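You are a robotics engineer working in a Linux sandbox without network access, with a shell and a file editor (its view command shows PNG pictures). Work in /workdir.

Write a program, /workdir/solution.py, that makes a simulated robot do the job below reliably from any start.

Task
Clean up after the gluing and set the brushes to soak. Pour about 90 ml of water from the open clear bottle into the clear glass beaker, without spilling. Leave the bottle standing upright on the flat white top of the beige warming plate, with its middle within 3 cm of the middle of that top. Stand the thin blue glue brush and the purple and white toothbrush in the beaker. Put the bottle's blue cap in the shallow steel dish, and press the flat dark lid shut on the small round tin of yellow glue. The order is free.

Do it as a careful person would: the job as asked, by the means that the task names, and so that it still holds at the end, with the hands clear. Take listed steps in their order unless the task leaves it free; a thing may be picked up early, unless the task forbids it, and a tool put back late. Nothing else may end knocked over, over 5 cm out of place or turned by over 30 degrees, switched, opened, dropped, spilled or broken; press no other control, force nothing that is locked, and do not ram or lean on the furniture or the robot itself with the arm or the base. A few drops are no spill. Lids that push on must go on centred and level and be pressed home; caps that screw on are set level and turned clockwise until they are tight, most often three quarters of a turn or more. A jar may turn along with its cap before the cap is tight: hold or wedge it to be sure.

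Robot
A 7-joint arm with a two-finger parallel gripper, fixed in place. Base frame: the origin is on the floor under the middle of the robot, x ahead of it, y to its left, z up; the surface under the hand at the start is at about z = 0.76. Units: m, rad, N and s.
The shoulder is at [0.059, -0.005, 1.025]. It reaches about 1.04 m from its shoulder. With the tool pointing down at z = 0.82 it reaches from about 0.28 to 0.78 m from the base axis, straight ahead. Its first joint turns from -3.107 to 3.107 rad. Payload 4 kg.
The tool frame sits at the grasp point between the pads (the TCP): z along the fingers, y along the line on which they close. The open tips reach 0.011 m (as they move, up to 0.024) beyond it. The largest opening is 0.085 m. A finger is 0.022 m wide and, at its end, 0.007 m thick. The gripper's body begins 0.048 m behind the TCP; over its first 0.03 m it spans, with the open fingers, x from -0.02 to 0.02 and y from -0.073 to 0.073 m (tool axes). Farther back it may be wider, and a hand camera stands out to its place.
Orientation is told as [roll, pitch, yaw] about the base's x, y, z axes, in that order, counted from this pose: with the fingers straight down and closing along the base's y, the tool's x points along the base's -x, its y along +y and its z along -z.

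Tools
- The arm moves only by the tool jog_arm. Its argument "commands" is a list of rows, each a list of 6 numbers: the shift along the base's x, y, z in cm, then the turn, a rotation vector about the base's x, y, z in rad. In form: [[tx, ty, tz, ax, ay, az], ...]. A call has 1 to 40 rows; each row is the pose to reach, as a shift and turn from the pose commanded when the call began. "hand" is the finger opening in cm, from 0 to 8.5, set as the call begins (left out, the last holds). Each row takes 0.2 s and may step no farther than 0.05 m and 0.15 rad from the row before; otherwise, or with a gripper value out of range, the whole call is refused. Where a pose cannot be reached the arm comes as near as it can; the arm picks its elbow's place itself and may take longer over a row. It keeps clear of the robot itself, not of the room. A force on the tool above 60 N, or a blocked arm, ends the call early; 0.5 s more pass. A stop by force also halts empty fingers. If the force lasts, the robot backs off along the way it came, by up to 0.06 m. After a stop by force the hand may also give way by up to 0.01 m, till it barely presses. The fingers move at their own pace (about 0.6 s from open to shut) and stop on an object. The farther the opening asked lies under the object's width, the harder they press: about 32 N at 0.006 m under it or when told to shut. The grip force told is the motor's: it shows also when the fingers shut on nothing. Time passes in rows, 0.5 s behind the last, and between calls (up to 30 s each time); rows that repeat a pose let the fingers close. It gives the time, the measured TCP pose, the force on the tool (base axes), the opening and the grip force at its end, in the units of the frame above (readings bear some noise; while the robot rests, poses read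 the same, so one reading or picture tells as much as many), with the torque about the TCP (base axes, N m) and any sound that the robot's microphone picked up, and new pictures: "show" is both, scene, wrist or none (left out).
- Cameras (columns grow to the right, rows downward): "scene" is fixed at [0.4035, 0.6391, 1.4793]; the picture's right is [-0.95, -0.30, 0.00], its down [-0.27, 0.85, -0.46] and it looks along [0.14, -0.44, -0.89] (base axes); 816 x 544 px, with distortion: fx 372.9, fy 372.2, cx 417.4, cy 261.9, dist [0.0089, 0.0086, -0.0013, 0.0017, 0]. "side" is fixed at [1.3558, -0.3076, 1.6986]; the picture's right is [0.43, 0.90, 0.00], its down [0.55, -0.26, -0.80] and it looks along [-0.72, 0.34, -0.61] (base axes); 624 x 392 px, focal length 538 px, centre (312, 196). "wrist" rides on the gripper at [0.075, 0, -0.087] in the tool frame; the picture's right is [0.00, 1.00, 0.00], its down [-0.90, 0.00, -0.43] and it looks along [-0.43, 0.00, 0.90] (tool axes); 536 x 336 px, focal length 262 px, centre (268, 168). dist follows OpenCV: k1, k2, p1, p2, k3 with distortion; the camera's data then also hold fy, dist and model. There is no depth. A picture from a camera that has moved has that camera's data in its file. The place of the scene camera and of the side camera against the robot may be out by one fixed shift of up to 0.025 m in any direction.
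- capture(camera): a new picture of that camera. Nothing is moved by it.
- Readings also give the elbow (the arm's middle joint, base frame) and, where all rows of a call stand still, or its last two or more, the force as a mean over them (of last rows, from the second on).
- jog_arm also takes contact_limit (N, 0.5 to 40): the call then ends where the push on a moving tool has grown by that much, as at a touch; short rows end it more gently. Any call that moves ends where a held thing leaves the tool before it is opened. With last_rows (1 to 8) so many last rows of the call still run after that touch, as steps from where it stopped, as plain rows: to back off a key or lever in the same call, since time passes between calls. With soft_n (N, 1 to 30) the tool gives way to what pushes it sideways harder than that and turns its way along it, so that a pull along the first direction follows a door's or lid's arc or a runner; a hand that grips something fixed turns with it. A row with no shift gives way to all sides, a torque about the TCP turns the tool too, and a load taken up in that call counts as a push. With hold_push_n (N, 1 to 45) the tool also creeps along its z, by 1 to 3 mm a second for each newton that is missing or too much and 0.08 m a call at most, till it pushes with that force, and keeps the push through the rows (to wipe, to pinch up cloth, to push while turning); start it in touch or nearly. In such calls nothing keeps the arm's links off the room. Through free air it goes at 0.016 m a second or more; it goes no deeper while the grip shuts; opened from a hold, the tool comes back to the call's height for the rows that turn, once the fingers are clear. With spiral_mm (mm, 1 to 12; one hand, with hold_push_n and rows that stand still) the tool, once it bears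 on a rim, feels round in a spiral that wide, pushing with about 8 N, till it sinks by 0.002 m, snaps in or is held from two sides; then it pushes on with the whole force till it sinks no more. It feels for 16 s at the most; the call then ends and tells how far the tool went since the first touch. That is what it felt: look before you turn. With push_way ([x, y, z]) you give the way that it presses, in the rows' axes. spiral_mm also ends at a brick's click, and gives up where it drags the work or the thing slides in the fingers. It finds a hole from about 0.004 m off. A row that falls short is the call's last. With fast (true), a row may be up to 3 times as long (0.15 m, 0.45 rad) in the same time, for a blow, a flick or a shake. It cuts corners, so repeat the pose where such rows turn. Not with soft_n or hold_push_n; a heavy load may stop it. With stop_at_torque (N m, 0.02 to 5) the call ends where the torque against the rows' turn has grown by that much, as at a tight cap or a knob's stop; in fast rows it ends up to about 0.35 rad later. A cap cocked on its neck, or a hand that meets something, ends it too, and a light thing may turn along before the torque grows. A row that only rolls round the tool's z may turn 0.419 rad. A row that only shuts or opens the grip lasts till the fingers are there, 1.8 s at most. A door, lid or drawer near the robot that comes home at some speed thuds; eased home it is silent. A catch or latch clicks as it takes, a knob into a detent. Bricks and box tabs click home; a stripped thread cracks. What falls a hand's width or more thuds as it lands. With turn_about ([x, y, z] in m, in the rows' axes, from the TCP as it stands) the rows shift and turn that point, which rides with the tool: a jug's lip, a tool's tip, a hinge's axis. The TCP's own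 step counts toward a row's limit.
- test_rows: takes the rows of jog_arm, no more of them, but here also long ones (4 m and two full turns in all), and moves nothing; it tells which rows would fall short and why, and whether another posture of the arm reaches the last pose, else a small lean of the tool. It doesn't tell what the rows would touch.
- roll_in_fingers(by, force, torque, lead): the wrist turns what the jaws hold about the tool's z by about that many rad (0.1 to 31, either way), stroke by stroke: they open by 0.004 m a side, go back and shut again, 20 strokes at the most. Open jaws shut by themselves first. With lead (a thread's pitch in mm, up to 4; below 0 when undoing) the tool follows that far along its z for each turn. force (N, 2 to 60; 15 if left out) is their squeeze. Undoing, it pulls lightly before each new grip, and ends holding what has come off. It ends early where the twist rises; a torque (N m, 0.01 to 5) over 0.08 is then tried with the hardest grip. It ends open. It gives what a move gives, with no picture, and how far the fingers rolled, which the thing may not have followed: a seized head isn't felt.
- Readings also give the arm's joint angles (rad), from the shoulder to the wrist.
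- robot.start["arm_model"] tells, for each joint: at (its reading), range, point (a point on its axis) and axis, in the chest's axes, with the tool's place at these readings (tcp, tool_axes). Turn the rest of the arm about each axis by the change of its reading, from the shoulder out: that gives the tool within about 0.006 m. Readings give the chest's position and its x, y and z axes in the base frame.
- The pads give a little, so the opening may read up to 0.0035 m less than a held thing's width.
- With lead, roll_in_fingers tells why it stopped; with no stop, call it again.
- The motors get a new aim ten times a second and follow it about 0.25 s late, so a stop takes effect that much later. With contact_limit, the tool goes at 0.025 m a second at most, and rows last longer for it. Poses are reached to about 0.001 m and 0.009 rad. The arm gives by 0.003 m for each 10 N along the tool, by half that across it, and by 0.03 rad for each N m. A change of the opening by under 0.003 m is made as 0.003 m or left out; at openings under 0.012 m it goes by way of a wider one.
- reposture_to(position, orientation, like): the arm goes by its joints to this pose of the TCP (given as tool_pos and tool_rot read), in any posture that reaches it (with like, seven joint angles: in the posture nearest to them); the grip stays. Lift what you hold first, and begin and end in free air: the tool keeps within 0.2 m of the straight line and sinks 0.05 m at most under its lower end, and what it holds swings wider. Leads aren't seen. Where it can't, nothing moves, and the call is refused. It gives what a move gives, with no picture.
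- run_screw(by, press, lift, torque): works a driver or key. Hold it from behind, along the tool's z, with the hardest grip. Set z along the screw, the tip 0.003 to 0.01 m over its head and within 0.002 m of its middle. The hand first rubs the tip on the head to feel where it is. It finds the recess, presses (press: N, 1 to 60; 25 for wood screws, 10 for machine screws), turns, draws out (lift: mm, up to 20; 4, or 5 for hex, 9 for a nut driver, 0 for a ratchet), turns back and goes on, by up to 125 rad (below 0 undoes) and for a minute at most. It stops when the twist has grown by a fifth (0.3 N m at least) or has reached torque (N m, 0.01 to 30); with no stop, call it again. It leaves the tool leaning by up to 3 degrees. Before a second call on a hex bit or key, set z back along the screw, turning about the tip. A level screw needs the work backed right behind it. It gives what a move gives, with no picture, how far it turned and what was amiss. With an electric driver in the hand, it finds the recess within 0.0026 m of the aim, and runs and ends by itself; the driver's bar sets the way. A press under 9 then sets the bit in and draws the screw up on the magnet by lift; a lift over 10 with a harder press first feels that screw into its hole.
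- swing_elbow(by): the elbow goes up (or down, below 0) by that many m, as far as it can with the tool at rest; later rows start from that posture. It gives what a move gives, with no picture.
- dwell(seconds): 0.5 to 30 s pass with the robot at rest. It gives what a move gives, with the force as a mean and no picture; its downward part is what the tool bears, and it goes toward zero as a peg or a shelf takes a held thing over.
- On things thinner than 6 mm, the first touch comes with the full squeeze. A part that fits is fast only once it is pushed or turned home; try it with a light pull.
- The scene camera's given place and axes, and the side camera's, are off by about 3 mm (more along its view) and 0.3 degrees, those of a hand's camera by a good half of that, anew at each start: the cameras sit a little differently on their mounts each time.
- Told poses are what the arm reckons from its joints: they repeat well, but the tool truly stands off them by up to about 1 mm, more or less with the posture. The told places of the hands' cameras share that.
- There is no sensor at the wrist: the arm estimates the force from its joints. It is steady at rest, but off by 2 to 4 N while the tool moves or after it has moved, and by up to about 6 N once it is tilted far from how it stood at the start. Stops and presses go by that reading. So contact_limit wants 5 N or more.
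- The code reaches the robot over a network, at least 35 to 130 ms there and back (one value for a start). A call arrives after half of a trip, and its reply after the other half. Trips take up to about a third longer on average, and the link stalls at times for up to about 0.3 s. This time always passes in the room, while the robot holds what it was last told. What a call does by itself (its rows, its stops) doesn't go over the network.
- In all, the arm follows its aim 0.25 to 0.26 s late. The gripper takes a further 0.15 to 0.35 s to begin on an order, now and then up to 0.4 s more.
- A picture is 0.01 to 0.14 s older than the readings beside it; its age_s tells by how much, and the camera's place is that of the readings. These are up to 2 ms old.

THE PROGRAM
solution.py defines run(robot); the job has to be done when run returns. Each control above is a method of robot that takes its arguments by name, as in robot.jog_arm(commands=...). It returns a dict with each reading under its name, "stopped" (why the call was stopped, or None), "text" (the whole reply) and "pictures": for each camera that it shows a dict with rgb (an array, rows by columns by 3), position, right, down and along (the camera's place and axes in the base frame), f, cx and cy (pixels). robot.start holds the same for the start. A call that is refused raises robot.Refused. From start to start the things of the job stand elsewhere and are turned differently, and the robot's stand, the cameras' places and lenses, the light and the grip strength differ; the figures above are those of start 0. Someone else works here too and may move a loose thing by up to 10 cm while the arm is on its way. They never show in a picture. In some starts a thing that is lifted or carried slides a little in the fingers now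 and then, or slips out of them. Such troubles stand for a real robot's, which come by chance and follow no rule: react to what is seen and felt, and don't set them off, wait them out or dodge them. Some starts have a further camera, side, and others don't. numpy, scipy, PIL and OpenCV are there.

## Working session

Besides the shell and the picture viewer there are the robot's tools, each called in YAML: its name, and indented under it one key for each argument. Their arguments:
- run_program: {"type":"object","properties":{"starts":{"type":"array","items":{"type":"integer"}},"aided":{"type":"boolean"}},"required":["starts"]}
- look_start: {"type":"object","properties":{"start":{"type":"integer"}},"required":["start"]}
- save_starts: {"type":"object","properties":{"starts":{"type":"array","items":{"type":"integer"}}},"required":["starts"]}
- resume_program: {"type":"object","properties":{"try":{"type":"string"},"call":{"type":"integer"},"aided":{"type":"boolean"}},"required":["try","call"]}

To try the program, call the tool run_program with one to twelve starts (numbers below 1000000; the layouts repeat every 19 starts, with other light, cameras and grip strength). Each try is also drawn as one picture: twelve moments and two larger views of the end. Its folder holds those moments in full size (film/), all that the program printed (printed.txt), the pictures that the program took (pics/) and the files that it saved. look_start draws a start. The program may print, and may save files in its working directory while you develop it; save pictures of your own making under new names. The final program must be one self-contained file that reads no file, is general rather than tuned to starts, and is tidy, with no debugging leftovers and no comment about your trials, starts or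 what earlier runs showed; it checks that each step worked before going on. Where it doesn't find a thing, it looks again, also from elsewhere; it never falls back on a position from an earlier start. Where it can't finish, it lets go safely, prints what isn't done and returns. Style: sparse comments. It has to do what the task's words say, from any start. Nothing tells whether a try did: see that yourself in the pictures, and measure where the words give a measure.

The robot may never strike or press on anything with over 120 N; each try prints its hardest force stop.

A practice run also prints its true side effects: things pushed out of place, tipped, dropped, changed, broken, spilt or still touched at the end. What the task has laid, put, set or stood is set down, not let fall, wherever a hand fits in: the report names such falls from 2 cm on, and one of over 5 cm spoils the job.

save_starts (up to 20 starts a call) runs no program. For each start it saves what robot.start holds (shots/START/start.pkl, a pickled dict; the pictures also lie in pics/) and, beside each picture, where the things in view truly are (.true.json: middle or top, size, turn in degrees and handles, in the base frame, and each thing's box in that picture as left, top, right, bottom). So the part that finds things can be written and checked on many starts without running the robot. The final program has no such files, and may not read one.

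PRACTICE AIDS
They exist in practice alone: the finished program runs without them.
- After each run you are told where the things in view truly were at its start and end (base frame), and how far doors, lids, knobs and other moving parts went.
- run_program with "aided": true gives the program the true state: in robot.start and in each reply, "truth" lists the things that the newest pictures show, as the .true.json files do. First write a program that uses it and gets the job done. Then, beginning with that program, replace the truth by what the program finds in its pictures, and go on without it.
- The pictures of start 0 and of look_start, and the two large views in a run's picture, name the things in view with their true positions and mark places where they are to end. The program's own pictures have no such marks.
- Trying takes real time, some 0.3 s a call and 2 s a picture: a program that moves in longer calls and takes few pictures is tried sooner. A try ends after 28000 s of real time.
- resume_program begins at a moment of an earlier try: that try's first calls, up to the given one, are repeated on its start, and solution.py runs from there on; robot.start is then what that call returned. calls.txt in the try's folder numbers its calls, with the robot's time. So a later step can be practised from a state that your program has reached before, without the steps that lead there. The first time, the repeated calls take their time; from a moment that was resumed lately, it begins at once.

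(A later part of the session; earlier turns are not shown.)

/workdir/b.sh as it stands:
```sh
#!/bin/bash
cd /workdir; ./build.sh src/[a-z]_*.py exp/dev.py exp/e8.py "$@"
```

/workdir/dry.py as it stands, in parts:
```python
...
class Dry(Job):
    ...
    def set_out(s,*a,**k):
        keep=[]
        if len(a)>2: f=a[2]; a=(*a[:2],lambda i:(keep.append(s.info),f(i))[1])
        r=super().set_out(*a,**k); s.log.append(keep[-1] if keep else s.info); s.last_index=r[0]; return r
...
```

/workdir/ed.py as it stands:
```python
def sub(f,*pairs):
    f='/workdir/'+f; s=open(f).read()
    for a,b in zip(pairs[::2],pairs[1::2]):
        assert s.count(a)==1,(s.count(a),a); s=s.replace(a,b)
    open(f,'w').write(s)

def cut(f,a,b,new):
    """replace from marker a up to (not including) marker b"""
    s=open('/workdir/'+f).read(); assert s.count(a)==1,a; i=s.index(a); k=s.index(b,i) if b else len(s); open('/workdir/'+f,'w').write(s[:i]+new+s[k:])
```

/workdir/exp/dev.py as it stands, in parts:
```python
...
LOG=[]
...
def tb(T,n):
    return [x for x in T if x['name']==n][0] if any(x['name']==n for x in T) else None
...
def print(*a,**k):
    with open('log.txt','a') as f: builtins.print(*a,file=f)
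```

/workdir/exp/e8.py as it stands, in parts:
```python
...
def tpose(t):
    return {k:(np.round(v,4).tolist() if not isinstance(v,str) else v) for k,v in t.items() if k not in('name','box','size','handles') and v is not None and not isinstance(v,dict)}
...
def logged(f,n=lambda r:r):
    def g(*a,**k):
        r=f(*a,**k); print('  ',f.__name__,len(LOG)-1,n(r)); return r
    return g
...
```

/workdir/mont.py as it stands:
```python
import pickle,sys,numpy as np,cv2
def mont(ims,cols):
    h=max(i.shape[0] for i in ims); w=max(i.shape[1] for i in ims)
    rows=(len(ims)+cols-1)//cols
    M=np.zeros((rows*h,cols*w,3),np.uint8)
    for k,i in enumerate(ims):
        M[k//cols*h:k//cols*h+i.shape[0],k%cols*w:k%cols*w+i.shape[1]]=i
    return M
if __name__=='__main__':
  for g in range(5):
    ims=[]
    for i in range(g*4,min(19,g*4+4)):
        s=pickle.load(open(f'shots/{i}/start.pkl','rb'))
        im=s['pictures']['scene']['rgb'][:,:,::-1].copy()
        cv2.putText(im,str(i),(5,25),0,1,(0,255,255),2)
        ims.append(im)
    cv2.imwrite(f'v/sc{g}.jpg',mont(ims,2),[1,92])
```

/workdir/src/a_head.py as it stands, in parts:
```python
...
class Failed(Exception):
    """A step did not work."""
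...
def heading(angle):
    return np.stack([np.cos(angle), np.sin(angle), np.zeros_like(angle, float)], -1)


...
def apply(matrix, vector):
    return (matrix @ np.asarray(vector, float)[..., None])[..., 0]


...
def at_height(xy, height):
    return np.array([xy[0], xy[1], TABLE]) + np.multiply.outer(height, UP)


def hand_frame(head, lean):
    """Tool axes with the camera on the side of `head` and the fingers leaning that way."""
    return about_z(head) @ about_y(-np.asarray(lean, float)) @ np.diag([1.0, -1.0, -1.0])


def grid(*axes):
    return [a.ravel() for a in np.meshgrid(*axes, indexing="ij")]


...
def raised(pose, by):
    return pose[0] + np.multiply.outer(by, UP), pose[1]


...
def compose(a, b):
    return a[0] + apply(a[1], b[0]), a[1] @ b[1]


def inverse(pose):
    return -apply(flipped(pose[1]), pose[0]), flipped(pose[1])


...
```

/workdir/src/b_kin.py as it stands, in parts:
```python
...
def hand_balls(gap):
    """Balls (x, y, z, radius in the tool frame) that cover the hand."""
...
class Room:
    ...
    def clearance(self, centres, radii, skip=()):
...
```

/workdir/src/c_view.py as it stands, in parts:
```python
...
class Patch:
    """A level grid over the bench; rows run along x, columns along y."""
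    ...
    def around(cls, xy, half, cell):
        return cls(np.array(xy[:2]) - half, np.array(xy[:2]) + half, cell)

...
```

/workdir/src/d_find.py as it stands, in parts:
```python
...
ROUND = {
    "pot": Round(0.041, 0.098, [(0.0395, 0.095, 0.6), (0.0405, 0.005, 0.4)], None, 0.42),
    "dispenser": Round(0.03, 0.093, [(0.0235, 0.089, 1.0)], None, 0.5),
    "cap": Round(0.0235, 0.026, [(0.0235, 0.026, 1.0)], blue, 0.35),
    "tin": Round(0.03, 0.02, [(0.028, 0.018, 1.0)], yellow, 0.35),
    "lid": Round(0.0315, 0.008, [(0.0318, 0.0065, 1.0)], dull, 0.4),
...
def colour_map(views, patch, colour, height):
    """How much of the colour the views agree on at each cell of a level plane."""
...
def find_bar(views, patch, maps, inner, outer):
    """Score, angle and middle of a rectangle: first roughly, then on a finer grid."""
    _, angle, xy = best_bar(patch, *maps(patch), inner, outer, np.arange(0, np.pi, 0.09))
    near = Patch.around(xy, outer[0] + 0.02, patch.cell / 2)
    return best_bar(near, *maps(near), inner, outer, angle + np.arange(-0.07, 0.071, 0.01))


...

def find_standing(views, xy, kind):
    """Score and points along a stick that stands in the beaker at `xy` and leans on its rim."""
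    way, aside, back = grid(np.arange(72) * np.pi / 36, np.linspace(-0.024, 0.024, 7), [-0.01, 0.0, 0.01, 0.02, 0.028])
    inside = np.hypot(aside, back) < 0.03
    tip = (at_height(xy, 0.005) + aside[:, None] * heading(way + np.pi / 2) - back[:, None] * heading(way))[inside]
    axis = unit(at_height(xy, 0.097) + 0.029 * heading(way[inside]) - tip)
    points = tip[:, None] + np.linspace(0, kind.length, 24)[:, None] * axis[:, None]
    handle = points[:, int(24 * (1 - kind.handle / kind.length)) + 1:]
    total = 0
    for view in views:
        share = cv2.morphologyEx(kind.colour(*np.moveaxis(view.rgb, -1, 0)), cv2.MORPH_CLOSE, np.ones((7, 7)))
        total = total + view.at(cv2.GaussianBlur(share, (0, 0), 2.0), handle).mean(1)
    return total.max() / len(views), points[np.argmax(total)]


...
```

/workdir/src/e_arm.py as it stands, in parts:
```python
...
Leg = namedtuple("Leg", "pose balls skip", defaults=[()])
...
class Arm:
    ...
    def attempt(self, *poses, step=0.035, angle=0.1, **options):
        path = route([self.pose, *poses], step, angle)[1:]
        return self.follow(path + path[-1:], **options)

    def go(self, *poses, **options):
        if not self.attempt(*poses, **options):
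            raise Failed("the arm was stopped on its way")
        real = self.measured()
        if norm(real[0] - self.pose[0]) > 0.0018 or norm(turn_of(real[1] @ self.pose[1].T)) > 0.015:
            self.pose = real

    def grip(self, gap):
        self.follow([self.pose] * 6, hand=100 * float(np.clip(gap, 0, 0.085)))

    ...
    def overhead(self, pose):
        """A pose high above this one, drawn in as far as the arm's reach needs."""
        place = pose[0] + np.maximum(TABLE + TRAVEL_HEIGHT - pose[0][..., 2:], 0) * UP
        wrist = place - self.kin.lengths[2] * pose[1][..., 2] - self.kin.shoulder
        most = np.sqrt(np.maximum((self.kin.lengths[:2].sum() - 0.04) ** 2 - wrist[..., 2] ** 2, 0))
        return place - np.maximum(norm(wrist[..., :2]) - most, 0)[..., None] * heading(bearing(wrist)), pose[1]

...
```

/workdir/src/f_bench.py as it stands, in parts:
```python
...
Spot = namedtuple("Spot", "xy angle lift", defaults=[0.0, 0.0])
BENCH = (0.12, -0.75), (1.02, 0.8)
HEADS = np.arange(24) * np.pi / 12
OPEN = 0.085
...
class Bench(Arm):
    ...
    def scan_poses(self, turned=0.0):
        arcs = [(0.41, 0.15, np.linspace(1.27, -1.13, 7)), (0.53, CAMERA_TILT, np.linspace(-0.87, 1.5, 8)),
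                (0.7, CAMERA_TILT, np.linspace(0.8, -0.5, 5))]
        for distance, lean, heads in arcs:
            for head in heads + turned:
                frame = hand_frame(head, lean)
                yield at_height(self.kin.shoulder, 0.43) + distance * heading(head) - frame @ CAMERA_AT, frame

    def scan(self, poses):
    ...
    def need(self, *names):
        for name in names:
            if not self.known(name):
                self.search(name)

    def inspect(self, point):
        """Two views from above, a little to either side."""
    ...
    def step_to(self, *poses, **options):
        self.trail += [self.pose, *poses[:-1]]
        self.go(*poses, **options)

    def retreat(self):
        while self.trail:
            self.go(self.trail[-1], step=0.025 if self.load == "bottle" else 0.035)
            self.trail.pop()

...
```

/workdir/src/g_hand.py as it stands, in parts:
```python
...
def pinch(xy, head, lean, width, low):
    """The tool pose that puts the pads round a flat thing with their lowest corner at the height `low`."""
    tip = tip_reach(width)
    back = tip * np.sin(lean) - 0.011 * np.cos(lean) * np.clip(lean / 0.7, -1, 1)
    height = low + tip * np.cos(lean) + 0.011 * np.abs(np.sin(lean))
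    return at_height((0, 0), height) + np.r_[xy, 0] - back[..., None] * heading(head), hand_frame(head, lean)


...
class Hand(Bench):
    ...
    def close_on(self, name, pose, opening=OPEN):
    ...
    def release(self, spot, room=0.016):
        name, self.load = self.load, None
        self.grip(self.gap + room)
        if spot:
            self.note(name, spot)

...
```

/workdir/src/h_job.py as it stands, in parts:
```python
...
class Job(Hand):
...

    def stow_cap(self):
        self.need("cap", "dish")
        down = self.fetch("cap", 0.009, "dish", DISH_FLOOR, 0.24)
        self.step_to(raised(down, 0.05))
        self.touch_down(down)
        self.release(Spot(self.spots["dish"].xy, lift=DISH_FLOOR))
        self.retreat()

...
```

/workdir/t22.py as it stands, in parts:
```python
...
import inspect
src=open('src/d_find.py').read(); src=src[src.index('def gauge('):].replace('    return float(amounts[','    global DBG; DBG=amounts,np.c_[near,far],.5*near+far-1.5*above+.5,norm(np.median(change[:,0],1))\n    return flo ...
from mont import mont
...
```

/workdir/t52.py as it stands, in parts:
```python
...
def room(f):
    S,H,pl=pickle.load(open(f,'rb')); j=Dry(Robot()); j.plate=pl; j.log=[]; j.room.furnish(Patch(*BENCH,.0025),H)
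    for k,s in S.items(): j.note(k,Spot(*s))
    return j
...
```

```bash
cd /workdir && grep -n -A62 "^stand the glue brush in the beaker soaking" runs/022_start63000/log.txt | head -75 | cut -c1-210; echo ======; grep -A42 "^stand the glue brush in the beaker soaking" runs/022_start63003/log.txt | head -44 | cut -c1-210
```

```text
115:stand the glue brush in the beaker soaking 455.7
116-  -> False
117-stand the glue brush in the beaker soak 455.7
118-  plan 465.6 166 q [ 0.7  0.7  0.1  0.8 -0.1  1.5 -2.4] [np.float64(0.515), np.float64(0.088)] 0.2
119-  detect 80 glue brush 1 True [0.4984 0.4458] moved 1 err [ 0.4 -0.2]
120-  got glue brush 477.1 0.0122 21.8
121-  plan 489.9 0 q [ 0.9  0.8 -0.   0.7 -0.1  1.8 -0.9] [np.float64(0.238), np.float64(0.075)] 0.1
122-  jog 496.8 to [0.4205 0.5217 0.7792] at [0.4205, 0.5218, 0.7869] load z 0.7657 F [-0.1, -1.5, 0.9] 0.0122 21.8 stopped in row 11: the force on the tool changed by as much  
123-  plan 506.9 24 q [ 1.   0.8  0.   0.7 -0.   1.7 -1. ] [np.float64(0.32), np.float64(0.06)] 0.3
124-  detect 81 glue brush 1 True [0.4006 0.5221] moved 1 err [-1.4  0.1]
125-  jog 516.3 to [0.3596 0.5221 0.786 ] at [0.36, 0.5228, 0.7979] load z None F [-1.9, 0.2, 0.8] 0.0304 0.1 stopped in row 11: the force on the tool changed by as much  
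126-stand the glue brush in the beaker: the hand met something on its way to the glue brush
127-  -> False
128:stand the glue brush in the beaker soaking 520.8
129-  plan 526.6 25 q [ 0.9  0.3 -0.   1.5 -0.2  1.1  0.7] [np.float64(0.826), np.float64(0.044)] 0.1
130-   find_standing 83 0.0
131-  plan 530.5 25 q [ 0.9  0.3 -0.1  1.5 -0.2  1.1  0.7] [np.float64(0.827), np.float64(0.045)] 0.1
132-  detect 85 beaker 2 True [0.2503 0.4683] moved 2 err [1.3 2.3]
133-   find_standing 85 0.0
134-  -> False
135-stand the glue brush in the beaker soak 532.2
136-  detect 91 glue brush 6 True [0.4014 0.5213] moved 1 err [-0.6 -0.7]
137-  plan 551.9 24 q [ 1.   0.7  0.   0.7 -0.   1.7 -1. ] [np.float64(0.32), np.float64(0.061)] 0.3
138-  detect 92 glue brush 1 True [0.4006 0.5218] moved 1 err [-1.4 -0.2]
139-  jog 561.2 to [0.3596 0.5218 0.786 ] at [0.3603, 0.5223, 0.798] load z None F [0.2, -0.6, -0.1] 0.0301 0.1 stopped in row 11: the force on the tool changed by as much  
140-stand the glue brush in the beaker: the hand met something on its way to the glue brush
141-  -> False
142:stand the glue brush in the beaker soaking 565.7
143-  plan 571.5 25 q [ 0.9  0.3 -0.1  1.5 -0.2  1.1  0.7] [np.float64(0.832), np.float64(0.045)] 0.1
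144-   find_standing 94 0.0
145-  plan 575.4 25 q [ 0.9  0.3 -0.   1.5 -0.2  1.1  0.7] [np.float64(0.832), np.float64(0.044)] 0.1
146-  detect 96 beaker 2 True [0.2507 0.4684] moved 0 err [1.7 2.4]
147-   find_standing 96 0.0
148-  -> False
149-stand the glue brush in the beaker soak 577.2
150-  detect 102 glue brush 6 True [0.4013 0.522 ] moved 1 err [-0.7  0. ]
151-  plan 597.1 24 q [ 1.   0.8  0.   0.7 -0.   1.7 -1. ] [np.float64(0.32), np.float64(0.06)] 0.3
152-  detect 103 glue brush 1 True [0.4007 0.5218] moved 1 err [-1.3 -0.2]
153-  jog 606.1 to [0.3597 0.5218 0.786 ] at [0.3598, 0.5225, 0.7981] load z None F [-0.8, -1.3, 1.8] 0.0294 0.0 stopped in row 11: the force on the tool changed by as much  
154-stand the glue brush in the beaker: the hand met something on its way to the glue brush
155-  -> False
156:stand the glue brush in the beaker soaking 610.6
157-  plan 616.4 25 q [ 0.9  0.3 -0.1  1.5 -0.2  1.1  0.7] [np.float64(0.833), np.float64(0.045)] 0.1
158-   find_standing 105 0.0
159-  plan 620.2 25 q [ 0.9  0.3 -0.   1.5 -0.2  1.1  0.7] [np.float64(0.832), np.float64(0.044)] 0.1
160-  detect 107 beaker 2 True [0.2505 0.4684] moved 0 err [1.5 2.4]
161-   find_standing 107 0.0
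162-  -> False
163-stand the toothbrush in the beaker soaking 622.0
164-  -> False
165-stand the toothbrush in the beaker soak 622.0
166-  plan 631.8 16 q [ 1.4  0.7 -0.4  0.8  0.6  1.7 -1.6] [np.float64(0.393), np.float64(0.022)] 0.3
167-  detect 108 toothbrush 1 True [0.2946 0.5401] moved 68 err [4.6 0.1]
168-  plan 638.1 8 q [ 1.4  0.6 -0.5  1.1  0.9  1.6 -1.9] [np.float64(0.437), np.float64(0.016)] 0.3
169-  detect 109 toothbrush 1 True [0.2949 0.5403] moved 0 err [4.9 0.3]
170-  got toothbrush 649.2 0.0134 21.9
171-  plan 665.8 35 q [ 0.4  0.5 -0.7  1.3 -0.1  1.6  1.9] [np.float64(0.398), np.float64(0.028)] 0.2
172-  held 110 toothbrush true-exp (tool mm) [-7.2 -0.  -0.3] 0.0134 21.8
173-  detect 110 beaker 1 True [0.2494 0.4658] moved 3 err [ 0.4 -0.2]
174-  jog 677.2 to [0.2732 0.4594 0.9357] at [0.2734, 0.4595, 0.9358] load z 0.9362 F [-0.1, -0.2, 1.3] 0.0134 21.8  
175-  -> True
176-stand the toothbrush in the beaker soaking 686.8
177-  plan 691.1 25 q [ 0.9  0.3 -0.1  1.5 -0.2  1.1  0.7] [np.float64(0.825), np.float64(0.045)] 0.1
178-   find_standing 112 0.99
179-  -> True
180-pour the water enough_poured 692.8
181-  -> True
182-park the bottle bottle_parked 692.8
183-  plan 697.4 1 q [ 0.  -0.   0.4  1.7 -0.1  1.1  0.3] [np.float64(0.764), np.float64(0.075)] 0.1
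184-  detect 114 bottle 2 True [ 0.4988 -0.0282] moved 0 err [-0.2 -0.2]
185-  -> True
186-put the cap in the dish cap_stowed 699.1
187-  plan 701.8 13 q [ 0.7  0.2 -0.1  1.6  0.   1.   0. ] [np.float64(0.937), np.float64(0.063)] 0.1
188-  detect 116 dish 2 True [0.3977 0.4102] moved 0 err [ 0.7 -0.8]
189-  detect 116 cap 2 True [0.3961 0.411 ] moved 0 err [0.1 0. ]
======
stand the glue brush in the beaker soaking 414.8
  -> False
stand the glue brush in the beaker soak 414.8
  plan 420.1 115 q [ 0.2  0.8 -0.   0.7 -0.1  1.6  0.5] [np.float64(0.455), np.float64(0.104)] 0.4
  detect 71 glue brush 1 True [0.7349 0.205 ] moved 1 err [-0.1  1. ]
  got glue brush 431.1 0.012 32.0
  plan 444.2 0 q [ 0.9  0.7 -0.   0.9 -0.1  1.7  2.2] [np.float64(0.318), np.float64(0.074)] 0.1
  jog 449.7 to [0.3711 0.4474 0.7794] at [0.3708, 0.4481, 0.8004] load z 0.7788 F [1.2, 3.0, -0.7] 0.012 32.0 stopped in row 5: the force on the tool changed by as much a 
  plan 470.3 18 q [ 0.9  0.5 -0.6  1.4  0.7  1.4 -1.6] [np.float64(0.652), np.float64(0.063)] 0.3
  detect 72 glue brush 1 True [0.3765 0.459 ] moved 17 err [-1.5 -0. ]
  plan 475.7 18 q [ 1.   0.5 -0.6  1.3  0.7  1.5 -1.7] [np.float64(0.576), np.float64(0.062)] 0.3
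  detect 73 glue brush 1 True [0.3766 0.459 ] moved 0 err [-1.4 -0. ]
  jog 484.6 to [0.3254 0.4632 0.7883] at [0.3253, 0.464, 0.7975] load z None F [-0.2, 0.1, 1.4] 0.0304 0.3 stopped in row 11: the force on the tool changed by as much  
stand the glue brush in the beaker: the hand met something on its way to the glue brush
  -> False
stand the glue brush in the beaker soaking 488.9
  plan 495.1 12 q [ 0.4 -0.  -0.1  1.8 -0.   1.2  0.2] [np.float64(0.686), np.float64(0.052)] 0.1
   find_standing 75 0.0
  plan 499.0 12 q [ 0.4 -0.  -0.2  1.8 -0.   1.2  0.2] [np.float64(0.687), np.float64(0.052)] 0.1
  detect 77 beaker 2 True [0.2923 0.2499] moved 1 err [1.3 0.9]
   find_standing 77 0.0
  -> False
stand the glue brush in the beaker soak 500.7
  detect 83 glue brush 6 True [0.3777 0.4589] moved 1 err [-0.3 -0.1]
  plan 522.5 18 q [ 1.   0.5 -0.6  1.3  0.7  1.5 -1.7] [np.float64(0.595), np.float64(0.06)] 0.3
  detect 84 glue brush 1 True [0.3766 0.459 ] moved 1 err [-1.4 -0. ]
  jog 531.5 to [0.3254 0.4632 0.7883] at [0.3253, 0.4639, 0.7976] load z None F [-0.2, 0.2, 1.7] 0.0296 0.1 stopped in row 11: the force on the tool changed by as much  
stand the glue brush in the beaker: the hand met something on its way to the glue brush
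  -> False
stand the glue brush in the beaker soaking 535.8
  plan 542.0 12 q [ 0.5 -0.  -0.1  1.8 -0.   1.2  0.2] [np.float64(0.684), np.float64(0.052)] 0.1
   find_standing 86 0.0
  plan 546.0 12 q [ 0.5 -0.  -0.1  1.8 -0.   1.2  0.2] [np.float64(0.684), np.float64(0.052)] 0.1
  detect 88 beaker 2 True [0.2925 0.2496] moved 0 err [1.5 0.6]
   find_standing 88 0.0
  -> False
stand the glue brush in the beaker soak 547.7
  detect 94 glue brush 6 True [0.3775 0.459 ] moved 1 err [-0.5 -0. ]
  plan 568.9 18 q [ 1.   0.5 -0.6  1.3  0.7  1.4 -1.7] [np.float64(0.596), np.float64(0.06)] 0.3
  detect 95 glue brush 1 True [0.3765 0.4586] moved 1 err [-1.5 -0.4]
  jog 577.8 to [0.3253 0.4628 0.7883] at [0.3247, 0.4637, 0.7975] load z None F [0.1, 2.3, 0.6] 0.0304 0.1 stopped in row 12: the force on the tool changed by as much  
stand the glue brush in the beaker: the hand met something on its way to the glue brush
  -> False
stand the glue brush in the beaker soaking 582.1
```

```bash
cd /workdir && grep -A40 "^put the cap in the dish stow_cap" runs/022_start63009/log.txt | head -44 | cut -c1-210; cat show.py
```

```text
put the cap in the dish stow_cap 254.6
  plan 262.4 73 q [ 1.   0.7 -0.   0.8 -0.1  1.6  1. ] [np.float64(0.428), np.float64(0.06)] 0.3
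  detect 60 cap 1 False False moved False err False
  detect 66 cap 6 True [0.4293 0.5181] moved 93 err [-0.7 -1.9]
  plan 285.0 10 q [ 1.   0.7  0.   0.7  0.1  1.6 -0.7] [np.float64(0.398), np.float64(0.066)] 0.3
  detect 67 cap 1 True [0.4296 0.5198] moved 2 err [-0.4 -0.2]
  got cap 295.5 0.0461 42.9
  jog 297.2 to [0.4287 0.518  0.8517] at [0.4286, 0.518, 0.8517] load z 0.8199 F [-2.3, 1.0, -2.0] 0.0348 0.0 stopped in row 6: the held thing left the tool; the commande 
put the cap in the dish: the arm was stopped on its way
  -> False
put the cap in the dish cap_stowed 302.4
  plan 305.7 13 q [ 0.7  0.2 -0.1  1.6  0.   1.   0. ] [np.float64(0.885), np.float64(0.063)] 0.1
  detect 69 dish 2 True [0.384  0.3982] moved 1 err [-1.  -1.8]
  detect 69 cap 2 False False moved False err False
  -> False
put the cap in the dish stow_cap 307.4
  detect 75 cap 6 True [0.4298 0.5282] moved 10 err [-0.2 -3.8]
  plan 327.5 1 q [ 1.   0.7  0.   0.7  0.1  1.7 -1. ] [np.float64(0.378), np.float64(0.063)] 0.3
  detect 76 cap 1 True [0.4304 0.5318] moved 4 err [ 0.4 -0.2]
  got cap 337.9 0.0467 42.2
  jog 343.1 to [0.4301 0.3852 0.8517] at [0.4301, 0.5117, 0.8516] load z 0.8202 F [-1.1, 1.4, -0.1] 0.036 0.0 stopped in row 4: the held thing left the tool; the commande 
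put the cap in the dish: the arm was stopped on its way
  -> False
put the cap in the dish cap_stowed 350.6
  plan 354.4 13 q [ 0.7  0.2 -0.1  1.6  0.   1.   0. ] [np.float64(0.883), np.float64(0.064)] 0.1
  detect 78 dish 2 True [0.3843 0.3982] moved 0 err [-0.7 -1.8]
  detect 78 cap 2 False False moved False err False
  -> False
put the cap in the dish stow_cap 356.1
  detect 84 cap 6 True [0.5327 0.4221] moved 136 err [-2.3 -1.9]
  plan 375.8 38 q [ 0.7  0.7 -0.   0.8 -0.1  1.4  0.3] [np.float64(0.6), np.float64(0.094)] 0.2
  detect 85 cap 1 True [0.5343 0.4231] moved 2 err [-0.7 -0.9]
  got cap 386.3 0.0464 42.6
  held 86 cap true-exp (tool mm) [-0.3 -0.4 -0.5] 0.0456 39.9
  detect 86 dish 1 True [0.3846 0.3996] moved 1 err [-0.4 -0.4]
  jog 403.4 to [0.3834 0.4007 0.7924] at [0.3838, 0.401, 0.8037] load z 0.7713 F [-1.5, 2.9, -0.8] 0.0456 40.2 stopped in row 10: the force on the tool changed by as much  
  -> True
put the cap in the dish cap_stowed 419.2
  plan 422.1 13 q [ 0.7  0.2 -0.   1.6 -0.   1.   0. ] [np.float64(0.886), np.float64(0.061)] 0.1
  detect 88 dish 2 True [0.3835 0.3986] moved 1 err [-1.5 -1.4]
  detect 88 cap 2 True [0.3842 0.3997] moved 0 err [-0.8 -0.3]
  -> True
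shut the tin tin_shut 423.9
  -> False
import pickle,sys,cv2,numpy as np
from mont import mont
L=pickle.load(open(sys.argv[1],'rb'))
idx=eval(sys.argv[2]) if len(sys.argv)>2 else range(len(L))
cols=int(sys.argv[3]) if len(sys.argv)>3 else 3
sc=float(sys.argv[4]) if len(sys.argv)>4 else 1
ims=[]
for i in idx:
    if i>=len(L): break
    im=L[i]['pic']['rgb'][:,:,::-1].copy()
    im=cv2.resize(im,None,fx=sc,fy=sc,interpolation=cv2.INTER_CUBIC)
    cv2.putText(im,f"{i} {L[i]['tag']}",(5,20),0,0.6,(0,255,255),1)
    ims.append(im)
cv2.imwrite('v/s.jpg',mont(ims,cols),[1,93])
```

```bash
cd /workdir && cat > /tmp/e2.py <<'EOF'
from ed import *
sub('src/d_find.py','''def find_standing(''','''def find_rolled(views, patch, kind):
    """Score, bearing of the axis and middle of a round thing that lies on its side."""
    def maps(where):
        share = colour_map(views, where, kind.colour, 1.4 * kind.radius) ** 2
        return share, -share

    inner = np.array([kind.height / 2, kind.radius])
    return find_bar(views, patch, maps, inner, inner + 0.008)


def find_standing(''')
sub('src/h_job.py','''    def stow_cap(self):
        self.need("cap", "dish")
''','''    def tip_cap(self):
        """Nudges the cap flat again if it has come to lie on its side."""
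        _, _, xy = find_rolled(self.scan(self.scan_poses()), Patch(*BENCH, 0.003), ROUND["cap"])
        score, axis, xy = find_rolled(self.inspect(at_height(xy, 0.03)), Patch.around(xy, 0.08, 0.002), ROUND["cap"])
        if score < 0.45:
            raise Failed("the cap is nowhere to be seen")
        way, side, lean = grid([axis, axis + np.pi], [-np.pi / 2, np.pi / 2], [0.0, 0.2, 0.4, 0.6])
        place, frame = pinch(xy, way + side, lean, 0.0, 0.034)
        first, last = ((place + ahead * heading(way), frame) for ahead in (-0.033, 0.01))
        crowded = self.room.clearance(at_height(xy, 0.02) + 0.037 * heading(way)[:, None], 0.025, ["cap"]) < 0
        self.grip(0.0)
        _, (_, hover, *push) = self.set_out([Leg(pose, hand_balls(0.0), ["cap"]) for pose in (
            self.overhead(first), raised(first, 0.05), first, last)], lean + crowded)
        self.step_to(hover)
        self.attempt(*push, step=0.005, contact_limit=9)
        self.go(raised(self.pose, 0.05))
        self.retreat()
        self.grip(OPEN)
        self.spots["cap"] = Spot(xy)

    def stow_cap(self):
        try:
            self.need("cap")
        except Failed:
            self.tip_cap()
        self.need("cap", "dish")
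''')
EOF
PYTHONPATH=. python3 /tmp/e2.py; cat > exp/r_side.py <<'EOF'
find_rolled=logged(find_rolled,lambda r:(round(r[0],2),round(r[1],2),r[2].round(4),tb(LOG[-1]['truth'] or [],'cap') and tpose(tb(LOG[-1]['truth'],'cap'))))
class Dev4(Job):
    def best_round(self,name,views,patch,lift):
        r=super().best_round(name,views,patch,lift)
        if name=='cap': print('  score',len(LOG)-1,len(views),round(r[1],2),r[0].round(3))
        return r
    def survey(self):
        super().survey()
        rng=np.random.default_rng(int(1e6*abs(self.spots['cap'].xy[0])))
        xy=self.spots['cap'].xy; head,lean,far,aim=grid(HEADS,[.75,.85,.95],[0,.06,.12],HEADS[::3])
        grasp=pinch(xy,head,lean,.047,.005); held=compose(inverse(grasp),(at_height(xy,.013),np.eye(3)))
        R=hand_frame(head,lean-1.35); side=(at_height(xy,.027)+far[:,None]*heading(aim)-apply(R,held[0]),R)
        ps=[self.overhead(raised(grasp,.06)),raised(grasp,.06),grasp,raised(grasp,.05),raised(side,.04),side,raised(side,.07),self.overhead(raised(side,.07))]
        b=np.r_[hand_balls(.07),[[0,0,.01,.014]]]
        _,ps=self.set_out([Leg(p,b,['cap']) for p in ps],rng.uniform(0,.5,len(head)))
        self.go(ps[1]); self.close_on('cap',ps[2],.069); self.trail=[]; self.go(ps[3],ps[4],step=.015)
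        self.attempt(raised(ps[5],-.008),step=.003,contact_limit=6); self.release(None); self.stale.add('cap'); self.go(ps[6],ps[7],step=.015); self.grip(OPEN)
        print('SIDE: ',xy.round(3))
    def steps(self): return {k:v for k,v in super().steps().items() if 'cap' in k}
Job=Dev4
EOF
./b.sh exp/r_side.py
```

```text
built
```

run_program:
  starts: [63010,63011,63012,63013]
  aided: true

```text
start 63010: the program ran to its end; ended at 175 s after 97 calls; force stops 0; side effects: none; picture: runs/023_start63010/film.png
truly, at the start (base frame, m): rinse bottle middle [0.452, 0.37, 0.828], turned -175.0 degrees; lab beaker middle [0.219, 0.595, 0.807], turned -72.0 degrees; warming plate top [0.497, -0.08, 0.834], turned -90.0 degrees; glue brush middle [0.64, 0.461, 0.766], turned -103.0 degrees; toothbrush middle [0.286, 0.479, 0.765], turned 5.0 degrees; cap middle [0.43, 0.47, 0.773], turned -90.0 degrees; screw dish middle [0.344, 0.362, 0.774], turned 173.0 degrees; tin of ultraviolet glue middle [0.658, 0.191, 0.77], turned -89.0 degrees; warming plate plug middle [0.218, -0.05, 0.865], turned 90.0 degrees; cell charger plug middle [0.218, 0.15, 0.865], turned 90.0 degrees; warming plate middle [0.497, -0.08, 0.797], turned 90.0 degrees; warming plate cord middle [0.308, -0.069, 0.774]; cell charger cord middle [0.303, 0.132, 0.775]
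truly, at the end (base frame, m): rinse bottle middle [0.452, 0.37, 0.828], turned -175.0 degrees; lab beaker middle [0.219, 0.595, 0.807], turned -72.0 degrees; warming plate top [0.497, -0.08, 0.834], turned -90.0 degrees; glue brush middle [0.64, 0.461, 0.766], turned -103.0 degrees; toothbrush middle [0.286, 0.479, 0.765], turned 5.0 degrees; cap middle [0.343, 0.361, 0.785], turned 156.0 degrees; screw dish middle [0.344, 0.362, 0.774], turned 173.0 degrees; tin of ultraviolet glue middle [0.658, 0.191, 0.77], turned -89.0 degrees; cell charger plug middle [0.218, 0.15, 0.865], turned 90.0 degrees; alcohol dish middle [0.56, 0.43, 0.844], slid to -0.0 (shut 0.0, open 0.007); glue tin lid middle [0.45, 0.24, 0.764], turned -90.0 degrees; cell charger cord middle [0.303, 0.132, 0.775]; black wiping cloth middle [0.345, 0.602, 0.772], its own corners [[0.283, 0.63, 0.764], [0.294, 0.579, 0.782], [0.388, 0.569, 0.791], [0.41, 0.593, 0.76]], 36% lying open; alcohol dispenser middle [0.56, 0.43, 0.797], turned -90.0 degrees; tool pot middle [0.555, 0.238, 0.809], turned -90.0 degrees
truly, parts that move: alcohol dish slides from 0 (shut) to 7 (open) mm: -0 at the start, -0 to -0 on the way, -0 at the end; cell charger key slides from 0 (shut) to 2 (open) mm: -0 at the start, -0 to -0 on the way, -0 at the end; warming plate dial turns from -90 (shut) to 90 (open) degrees: -90 at the start, -90 to -90 on the way, -90 at the end; ultraviolet box lid turns from 0 (shut) to 100 (open) degrees: -0 at the start, -0 to -0 on the way, -0 at the end; screen cleaner spray trigger turns from 0 (shut) to 20 (open) degrees: -0 at the start, -0 to -0 on the way, -0 at the end; warming plate key slides from 0 (shut) to 2 (open) mm: -0 at the start, -0 to -0 on the way, -0 at the end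; ultraviolet lamp box key slides from 0 (shut) to 2 (open) mm: -0 at the start, -0 to -0 on the way, -0 at the end
The job is done.

start 63011: the program ran to its end; ended at 177 s after 96 calls; force stops 0; side effects: none; picture: runs/023_start63011/film.png
truly, at the start (base frame, m): rinse bottle middle [0.303, -0.398, 0.828], turned -129.0 degrees; lab beaker middle [0.271, -0.188, 0.807], turned -107.0 degrees; warming plate top [0.547, -0.53, 0.834], turned -90.0 degrees; glue brush middle [0.589, -0.134, 0.766], turned -17.0 degrees; toothbrush middle [0.34, 0.04, 0.765], turned 0.0 degrees; cap middle [0.48, 0.02, 0.773], turned -90.0 degrees; screw dish middle [0.435, -0.1, 0.774], turned -90.0 degrees; tin of ultraviolet glue middle [0.771, 0.025, 0.77], turned -119.0 degrees; black wiping cloth middle [0.395, 0.152, 0.772], its own corners [[0.333, 0.18, 0.764], [0.344, 0.129, 0.782], [0.438, 0.119, 0.791], [0.46, 0.143, 0.76]], 36% lying open; alcohol dish middle [0.61, -0.02, 0.844], slid to -0.0 (shut 0.0, open 0.007); alcohol dispenser middle [0.61, -0.02, 0.797], turned -90.0 degrees; teal screwdriver middle [0.399, 0.355, 0.768], turned 13.0 degrees
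truly, at the end (base frame, m): rinse bottle middle [0.303, -0.398, 0.828], turned -129.0 degrees; lab beaker middle [0.271, -0.188, 0.807], turned -107.0 degrees; warming plate top [0.547, -0.53, 0.834], turned -90.0 degrees; glue brush middle [0.589, -0.134, 0.766], turned -17.0 degrees; toothbrush middle [0.34, 0.04, 0.765], turned 0.0 degrees; cap middle [0.432, -0.096, 0.793], turned -153.0 degrees; screw dish middle [0.435, -0.1, 0.774], turned -90.0 degrees; tin of ultraviolet glue middle [0.771, 0.025, 0.77], turned -119.0 degrees; alcohol dish middle [0.61, -0.02, 0.844], slid to -0.0 (shut 0.0, open 0.007); alcohol dispenser middle [0.61, -0.02, 0.797], turned -90.0 degrees; glue tin lid middle [0.5, -0.21, 0.764], turned -90.0 degrees; black wiping cloth middle [0.395, 0.152, 0.772], its own corners [[0.333, 0.18, 0.764], [0.344, 0.129, 0.782], [0.438, 0.119, 0.791], [0.46, 0.143, 0.76]], 36% lying open; tool pot middle [0.605, -0.212, 0.809], turned -90.0 degrees; cell charger plug middle [0.268, -0.3, 0.865], turned 90.0 degrees; blue back cover middle [0.585, 0.201, 0.761], turned 178.0 degrees; cell charger key middle [0.598, -0.297, 0.786], slid to -0.0 (shut 0.0, open 0.002)
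truly, parts that move: alcohol dish slides from 0 (shut) to 7 (open) mm: -0 at the start, -0 to -0 on the way, -0 at the end; cell charger key slides from 0 (shut) to 2 (open) mm: -0 at the start, -0 to -0 on the way, -0 at the end; flex cable end turns from -100 (shut) to 100 (open) degrees: -0 at the start, -0 to -0 on the way, -0 at the end; warming plate key slides from 0 (shut) to 2 (open) mm: -0 at the start, -0 to -0 on the way, -0 at the end; warming plate dial turns from -90 (shut) to 90 (open) degrees: -90 at the start, -90 to -90 on the way, -90 at the end
The job is done.

start 63012: the program ran to its end; ended at 383 s after 251 calls; force stops 0; side effects: none; picture: runs/023_start63012/film.png
truly, at the start (base frame, m): rinse bottle middle [0.385, -0.215, 0.828], turned -118.0 degrees; lab beaker middle [0.295, 0.12, 0.807], turned -135.0 degrees; warming plate top [0.547, -0.33, 0.834], turned -90.0 degrees; glue brush middle [0.595, 0.1, 0.766], turned 13.0 degrees; toothbrush middle [0.339, 0.266, 0.765], turned -4.0 degrees; cap middle [0.48, 0.22, 0.773], turned -90.0 degrees; screw dish middle [0.435, 0.1, 0.774], turned -90.0 degrees; tin of ultraviolet glue middle [0.815, 0.188, 0.77], turned -60.0 degrees; alcohol dish middle [0.61, 0.18, 0.844], slid to -0.0 (shut 0.0, open 0.007); alcohol dispenser middle [0.61, 0.18, 0.797], turned -90.0 degrees; tool pot middle [0.605, -0.012, 0.809], turned -90.0 degrees; glue tin lid middle [0.5, -0.01, 0.764], turned -90.0 degrees; cell charger plug middle [0.268, -0.1, 0.865], turned 90.0 degrees; black wiping cloth middle [0.395, 0.352, 0.772], its own corners [[0.333, 0.38, 0.764], [0.344, 0.329, 0.782], [0.438, 0.319, 0.791], [0.46, 0.343, 0.76]], 36% lying open; cell charger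 key middle [0.598, -0.097, 0.786], slid to -0.0 (shut 0.0, open 0.002); cell charger middle [0.547, -0.13, 0.774], turned 90.0 degrees
truly, at the end (base frame, m): rinse bottle middle [0.385, -0.215, 0.828], turned -118.0 degrees; lab beaker middle [0.295, 0.12, 0.807], turned -135.0 degrees; warming plate top [0.547, -0.33, 0.834], turned -90.0 degrees; glue brush middle [0.595, 0.1, 0.766], turned 13.0 degrees; toothbrush middle [0.339, 0.266, 0.765], turned -3.0 degrees; cap middle [0.435, 0.1, 0.782], turned 167.0 degrees; screw dish middle [0.435, 0.1, 0.774], turned -90.0 degrees; tin of ultraviolet glue middle [0.815, 0.188, 0.77], turned -60.0 degrees; alcohol dish middle [0.61, 0.18, 0.844], slid to -0.0 (shut 0.0, open 0.007); cell charger plug middle [0.268, -0.1, 0.865], turned 90.0 degrees; black wiping cloth middle [0.395, 0.352, 0.772], its own corners [[0.333, 0.38, 0.764], [0.344, 0.329, 0.782], [0.438, 0.319, 0.791], [0.46, 0.343, 0.76]], 36% lying open; alcohol dispenser middle [0.61, 0.18, 0.797], turned -90.0 degrees; glue tin lid middle [0.5, -0.01, 0.764], turned -90.0 degrees; tool pot middle [0.605, -0.012, 0.809], turned -90.0 degrees; cell charger cord middle [0.353, -0.118, 0.775]; cell charger key middle [0.598, -0.097, 0.786], slid to -0.0 (shut 0.0, open 0.002)
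truly, parts that move: alcohol dish slides from 0 (shut) to 7 (open) mm: -0 at the start, -0 to -0 on the way, -0 at the end; cell charger key slides from 0 (shut) to 2 (open) mm: -0 at the start, -0 to -0 on the way, -0 at the end; ultraviolet box lid turns from 0 (shut) to 100 (open) degrees: -0 at the start, -0 to -0 on the way, -0 at the end; warming plate dial turns from -90 (shut) to 90 (open) degrees: -90 at the start, -90 to -90 on the way, -90 at the end; flex cable end turns from -100 (shut) to 100 (open) degrees: -0 at the start, -0 to -0 on the way, -0 at the end; warming plate key slides from 0 (shut) to 2 (open) mm: -0 at the start, -0 to -0 on the way, -0 at the end; ultraviolet lamp box key slides from 0 (shut) to 2 (open) mm: -0 at the start, -0 to -0 on the way, -0 at the end
The job is done.

start 63013: the program ran to its end; ended at 419 s after 295 calls; force stops 0; side effects: none; picture: runs/023_start63013/film.png
truly, at the start (base frame, m): rinse bottle middle [0.326, 0.062, 0.828], turned -62.0 degrees; lab beaker middle [0.33, 0.221, 0.807], turned -178.0 degrees; warming plate top [0.597, -0.28, 0.834], turned -90.0 degrees; glue brush middle [0.765, 0.251, 0.766], turned -132.0 degrees; toothbrush middle [0.39, 0.29, 0.765], turned 0.0 degrees; cap middle [0.53, 0.27, 0.773], turned -90.0 degrees; screw dish middle [0.443, 0.049, 0.774], turned 9.0 degrees; tin of ultraviolet glue middle [0.766, -0.011, 0.77], turned 38.0 degrees; cell charger plug middle [0.318, -0.05, 0.865], turned 90.0 degrees; cell charger cord middle [0.403, -0.069, 0.775]; glue tin lid middle [0.55, 0.04, 0.764], turned -90.0 degrees; tool pot middle [0.655, 0.038, 0.809], turned -90.0 degrees; cell charger middle [0.597, -0.08, 0.774], turned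 90.0 degrees; cell charger key middle [0.648, -0.047, 0.786], slid to -0.0 (shut 0.0, open 0.002); warming plate plug middle [0.318, -0.25, 0.865], turned 90.0 degrees; alcohol dish middle [0.66, 0.23, 0.844], slid to -0.0 (shut 0.0, open 0.007)
truly, at the end (base frame, m): rinse bottle middle [0.326, 0.062, 0.828], turned -62.0 degrees; lab beaker middle [0.33, 0.221, 0.807], turned -178.0 degrees; warming plate top [0.597, -0.28, 0.834], turned -90.0 degrees; glue brush middle [0.765, 0.251, 0.766], turned -132.0 degrees; toothbrush middle [0.39, 0.29, 0.765], turned 0.0 degrees; cap middle [0.421, 0.061, 0.792], turned -51.0 degrees; screw dish middle [0.442, 0.05, 0.774], turned 8.0 degrees; tin of ultraviolet glue middle [0.766, -0.011, 0.77], turned 38.0 degrees; cell charger plug middle [0.318, -0.05, 0.865], turned 90.0 degrees; cell charger cord middle [0.403, -0.069, 0.775]; glue tin lid middle [0.55, 0.04, 0.764], turned -90.0 degrees; alcohol dish middle [0.66, 0.23, 0.844], slid to -0.0 (shut 0.0, open 0.007); tool pot middle [0.655, 0.038, 0.809], turned -90.0 degrees; alcohol dispenser middle [0.66, 0.23, 0.797], turned -90.0 degrees; cell charger middle [0.597, -0.08, 0.774], turned 90.0 degrees; cell charger key middle [0.648, -0.047, 0.786], slid to -0.0 (shut 0.0, open 0.002)
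truly, parts that move: cell charger key slides from 0 (shut) to 2 (open) mm: -0 at the start, -0 to -0 on the way, -0 at the end; alcohol dish slides from 0 (shut) to 7 (open) mm: -0 at the start, -0 to -0 on the way, -0 at the end; ultraviolet box lid turns from 0 (shut) to 100 (open) degrees: -0 at the start, -0 to -0 on the way, -0 at the end; warming plate key slides from 0 (shut) to 2 (open) mm: -0 at the start, -0 to -0 on the way, -0 at the end; warming plate dial turns from -90 (shut) to 90 (open) degrees: -90 at the start, -90 to -90 on the way, -90 at the end; screen cleaner spray trigger turns from 0 (shut) to 20 (open) degrees: -0 at the start, -0 to -0 on the way, -0 at the end; ultraviolet lamp box key slides from 0 (shut) to 2 (open) mm: -0 at the start, -0 to -0 on the way, -0 at the end
The job is done.
```

```bash
cd /workdir && for s in 63010 63011 63012 63013; do echo == $s; grep -A70 "^SIDE" runs/023_start$s/log.txt | grep -vE "^  (plan|->)|detect.*dish" | sed -E 's/ to \[[^]]*\]| F \[[^]]*\]//g' | cut -c1-150 | head -34; done
```

```text
== 63010
SIDE:  [0.431 0.469]
put the cap in the dish cap_stowed 103.0
  score 21 2 0.08 [0.337 0.334]
  detect 21 cap 2 False False moved False err False
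put the cap in the dish stow_cap 110.2
  score 27 6 0.8 [0.425 0.471]
  detect 27 cap 6 True [0.4249 0.471 ] moved 6 err [-0.1 -1. ]
  score 28 1 0.95 [0.424 0.472]
  detect 28 cap 1 True [0.424  0.4723] moved 2 err [-1.   0.3]
  got cap 141.2 0.0464 21.6
  held 29 cap true-exp (tool mm) [0.9 0.4 0.7] 0.0464 21.6
  jog 153.1 at [0.3425, 0.3633, 0.8044] load z 0.7711 0.0464 22.0 stopped in row 9: the force on the tool changed by as much a 
put the cap in the dish cap_stowed 164.2
  score 31 2 0.83 [0.344 0.361]
  detect 31 cap 2 True [0.3437 0.3608] moved 1 err [ 0.7 -0.2]
put the cap in the dish cap_stowed 171.3
  score 33 2 0.83 [0.344 0.361]
  detect 33 cap 2 True [0.3437 0.361 ] moved 0 err [ 0.7 -0. ]
The job is done.
== 63011
SIDE:  [0.48 0.02]
put the cap in the dish cap_stowed 101.2
  score 21 2 0.07 [ 0.448 -0.125]
  detect 21 cap 2 False False moved False err False
put the cap in the dish stow_cap 107.9
  score 27 6 0.45 [0.482 0.015]
  detect 27 cap 6 True [0.4816 0.0151] moved 5 err [1.6 1.1]
  score 28 1 0.61 [0.485 0.012]
  detect 28 cap 1 True [0.4854 0.0116] moved 5 err [ 5.4 -2.4]
  got cap 141.1 0.053 27.0
  held 29 cap true-exp (tool mm) [  5.2   0.  -10. ] 0.053 26.5
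  jog 153.7 at [0.4359, -0.1008, 0.8011] load z 0.7699 0.053 26.7 stopped in row 9: the force on the tool changed by as much a 
put the cap in the dish cap_stowed 164.8
  score 31 2 0.51 [ 0.434 -0.091]
  detect 31 cap 2 True [ 0.434 -0.091] moved 10 err [2. 5.]
put the cap in the dish cap_stowed 173.4
  score 33 2 0.49 [ 0.433 -0.09 ]
  detect 33 cap 2 True [ 0.4332 -0.0904] moved 1 err [1.2 5.6]
The job is done.
== 63012
SIDE:  [0.48  0.221]
put the cap in the dish cap_stowed 100.2
  score 21 2 0.07 [0.426 0.077]
  detect 21 cap 2 False False moved False err False
put the cap in the dish stow_cap 107.1
  score 27 6 0.44 [0.418 0.211]
  detect 27 cap 6 True [0.418  0.2114] moved 63 err [-1.  -0.6]
  score 28 1 0.58 [0.418 0.207]
  detect 28 cap 1 True [0.4179 0.2068] moved 5 err [-1.1 -5.2]
put the cap in the dish: the cap isn't in the fingers
put the cap in the dish cap_stowed 143.2
  score 30 2 0.07 [0.422 0.077]
  detect 30 cap 2 False False moved False err False
put the cap in the dish stow_cap 147.9
  score 36 6 0.37 [0.419 0.226]
  detect 36 cap 6 True [0.4188 0.2264] moved 20 err [-2.2  0.4]
  score 37 1 0.44 [0.418 0.223]
  detect 37 cap 1 True [0.4178 0.2229] moved 4 err [-3.2 -3.1]
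put the cap in the dish: the cap isn't in the fingers
put the cap in the dish cap_stowed 184.9
  score 39 2 0.07 [0.426 0.075]
  detect 39 cap 2 False False moved False err False
put the cap in the dish stow_cap 190.2
  score 45 6 0.32 [0.413 0.229]
  detect 45 cap 6 False False moved False err False
  score 65 20 0.29 [0.415 0.227]
  detect 65 cap 20 False False moved False err False
   find_rolled 85 (0.7, np.float64(0.26), array([0.4161, 0.2289]), {'centre': [0.416, 0.229, 0.783], 'yaw': -74.0, 'tilt': 90, 'foot_top_z': [0.753, 0
   find_rolled 87 (0.8, np.float64(0.28), array([0.415 , 0.2294]), {'centre': [0.416, 0.229, 0.783], 'yaw': -74.0, 'tilt': 90, 'foot_top_z': [0.753, 0
  score 93 6 0.84 [0.381 0.223]
  detect 93 cap 6 True [0.3805 0.2227] moved 35 err [-0.5  1.7]
  score 94 1 0.95 [0.381 0.221]
  detect 94 cap 1 True [0.3807 0.2211] moved 2 err [-0.3  0.1]
  got cap 343.9 0.0466 22.7
== 63013
SIDE:  [0.531 0.269]
put the cap in the dish cap_stowed 104.1
  score 21 2 0.06 [0.437 0.019]
  detect 21 cap 2 False False moved False err False
put the cap in the dish stow_cap 110.7
  score 27 6 0.34 [0.487 0.214]
  detect 27 cap 6 False False moved False err False
  score 47 20 0.42 [0.488 0.221]
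  score 48 1 0.61 [0.487 0.224]
  detect 48 cap 1 True [0.487  0.2244] moved 4 err [0.  5.4]
  got cap 187.8 0.0528 21.6
  held 49 cap true-exp (tool mm) [  5.2  -0.5 -10.9] 0.0528 21.3
  jog 201.6 at [0.4421, 0.0498, 0.7999] load z 0.7692 0.0528 21.7 stopped in row 10: the force on the tool changed by as much  
put the cap in the dish cap_stowed 213.7
  score 51 2 0.34 [0.446 0.059]
  detect 51 cap 2 False False moved False err False
put the cap in the dish stow_cap 221.7
  score 57 6 0.24 [0.442 0.046]
  detect 57 cap 6 False False moved False err False
  score 77 20 0.25 [0.443 0.046]
  detect 77 cap 20 False False moved False err False
   find_rolled 97 (0.61, np.float64(2.57), array([0.4456, 0.0443]), {'centre': [0.445, 0.046, 0.793], 'yaw': -122.0, 'tilt': 89, 'foot_top_z': [0.761,
   find_rolled 99 (0.87, np.float64(2.55), array([0.4451, 0.0453]), {'centre': [0.445, 0.046, 0.793], 'yaw': -122.0, 'tilt': 89, 'foot_top_z': [0.761,
  score 105 6 0.05 [ 0.551 -0.181]
  detect 105 cap 6 False False moved False err False
  score 125 20 0.09 [0.628 0.46 ]
  detect 125 cap 20 False False moved False err False
put the cap in the dish: the cap is nowhere to be seen
put the cap in the dish cap_stowed 407.4
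  score 127 2 0.72 [0.424 0.058]
  detect 127 cap 2 True [0.4244 0.0581] moved 24 err [ 3.4 -2.9]
put the cap in the dish cap_stowed 414.2
  score 129 2 0.72 [0.424 0.058]
  detect 129 cap 2 True [0.4244 0.0585] moved 0 err [ 3.4 -2.5]
```

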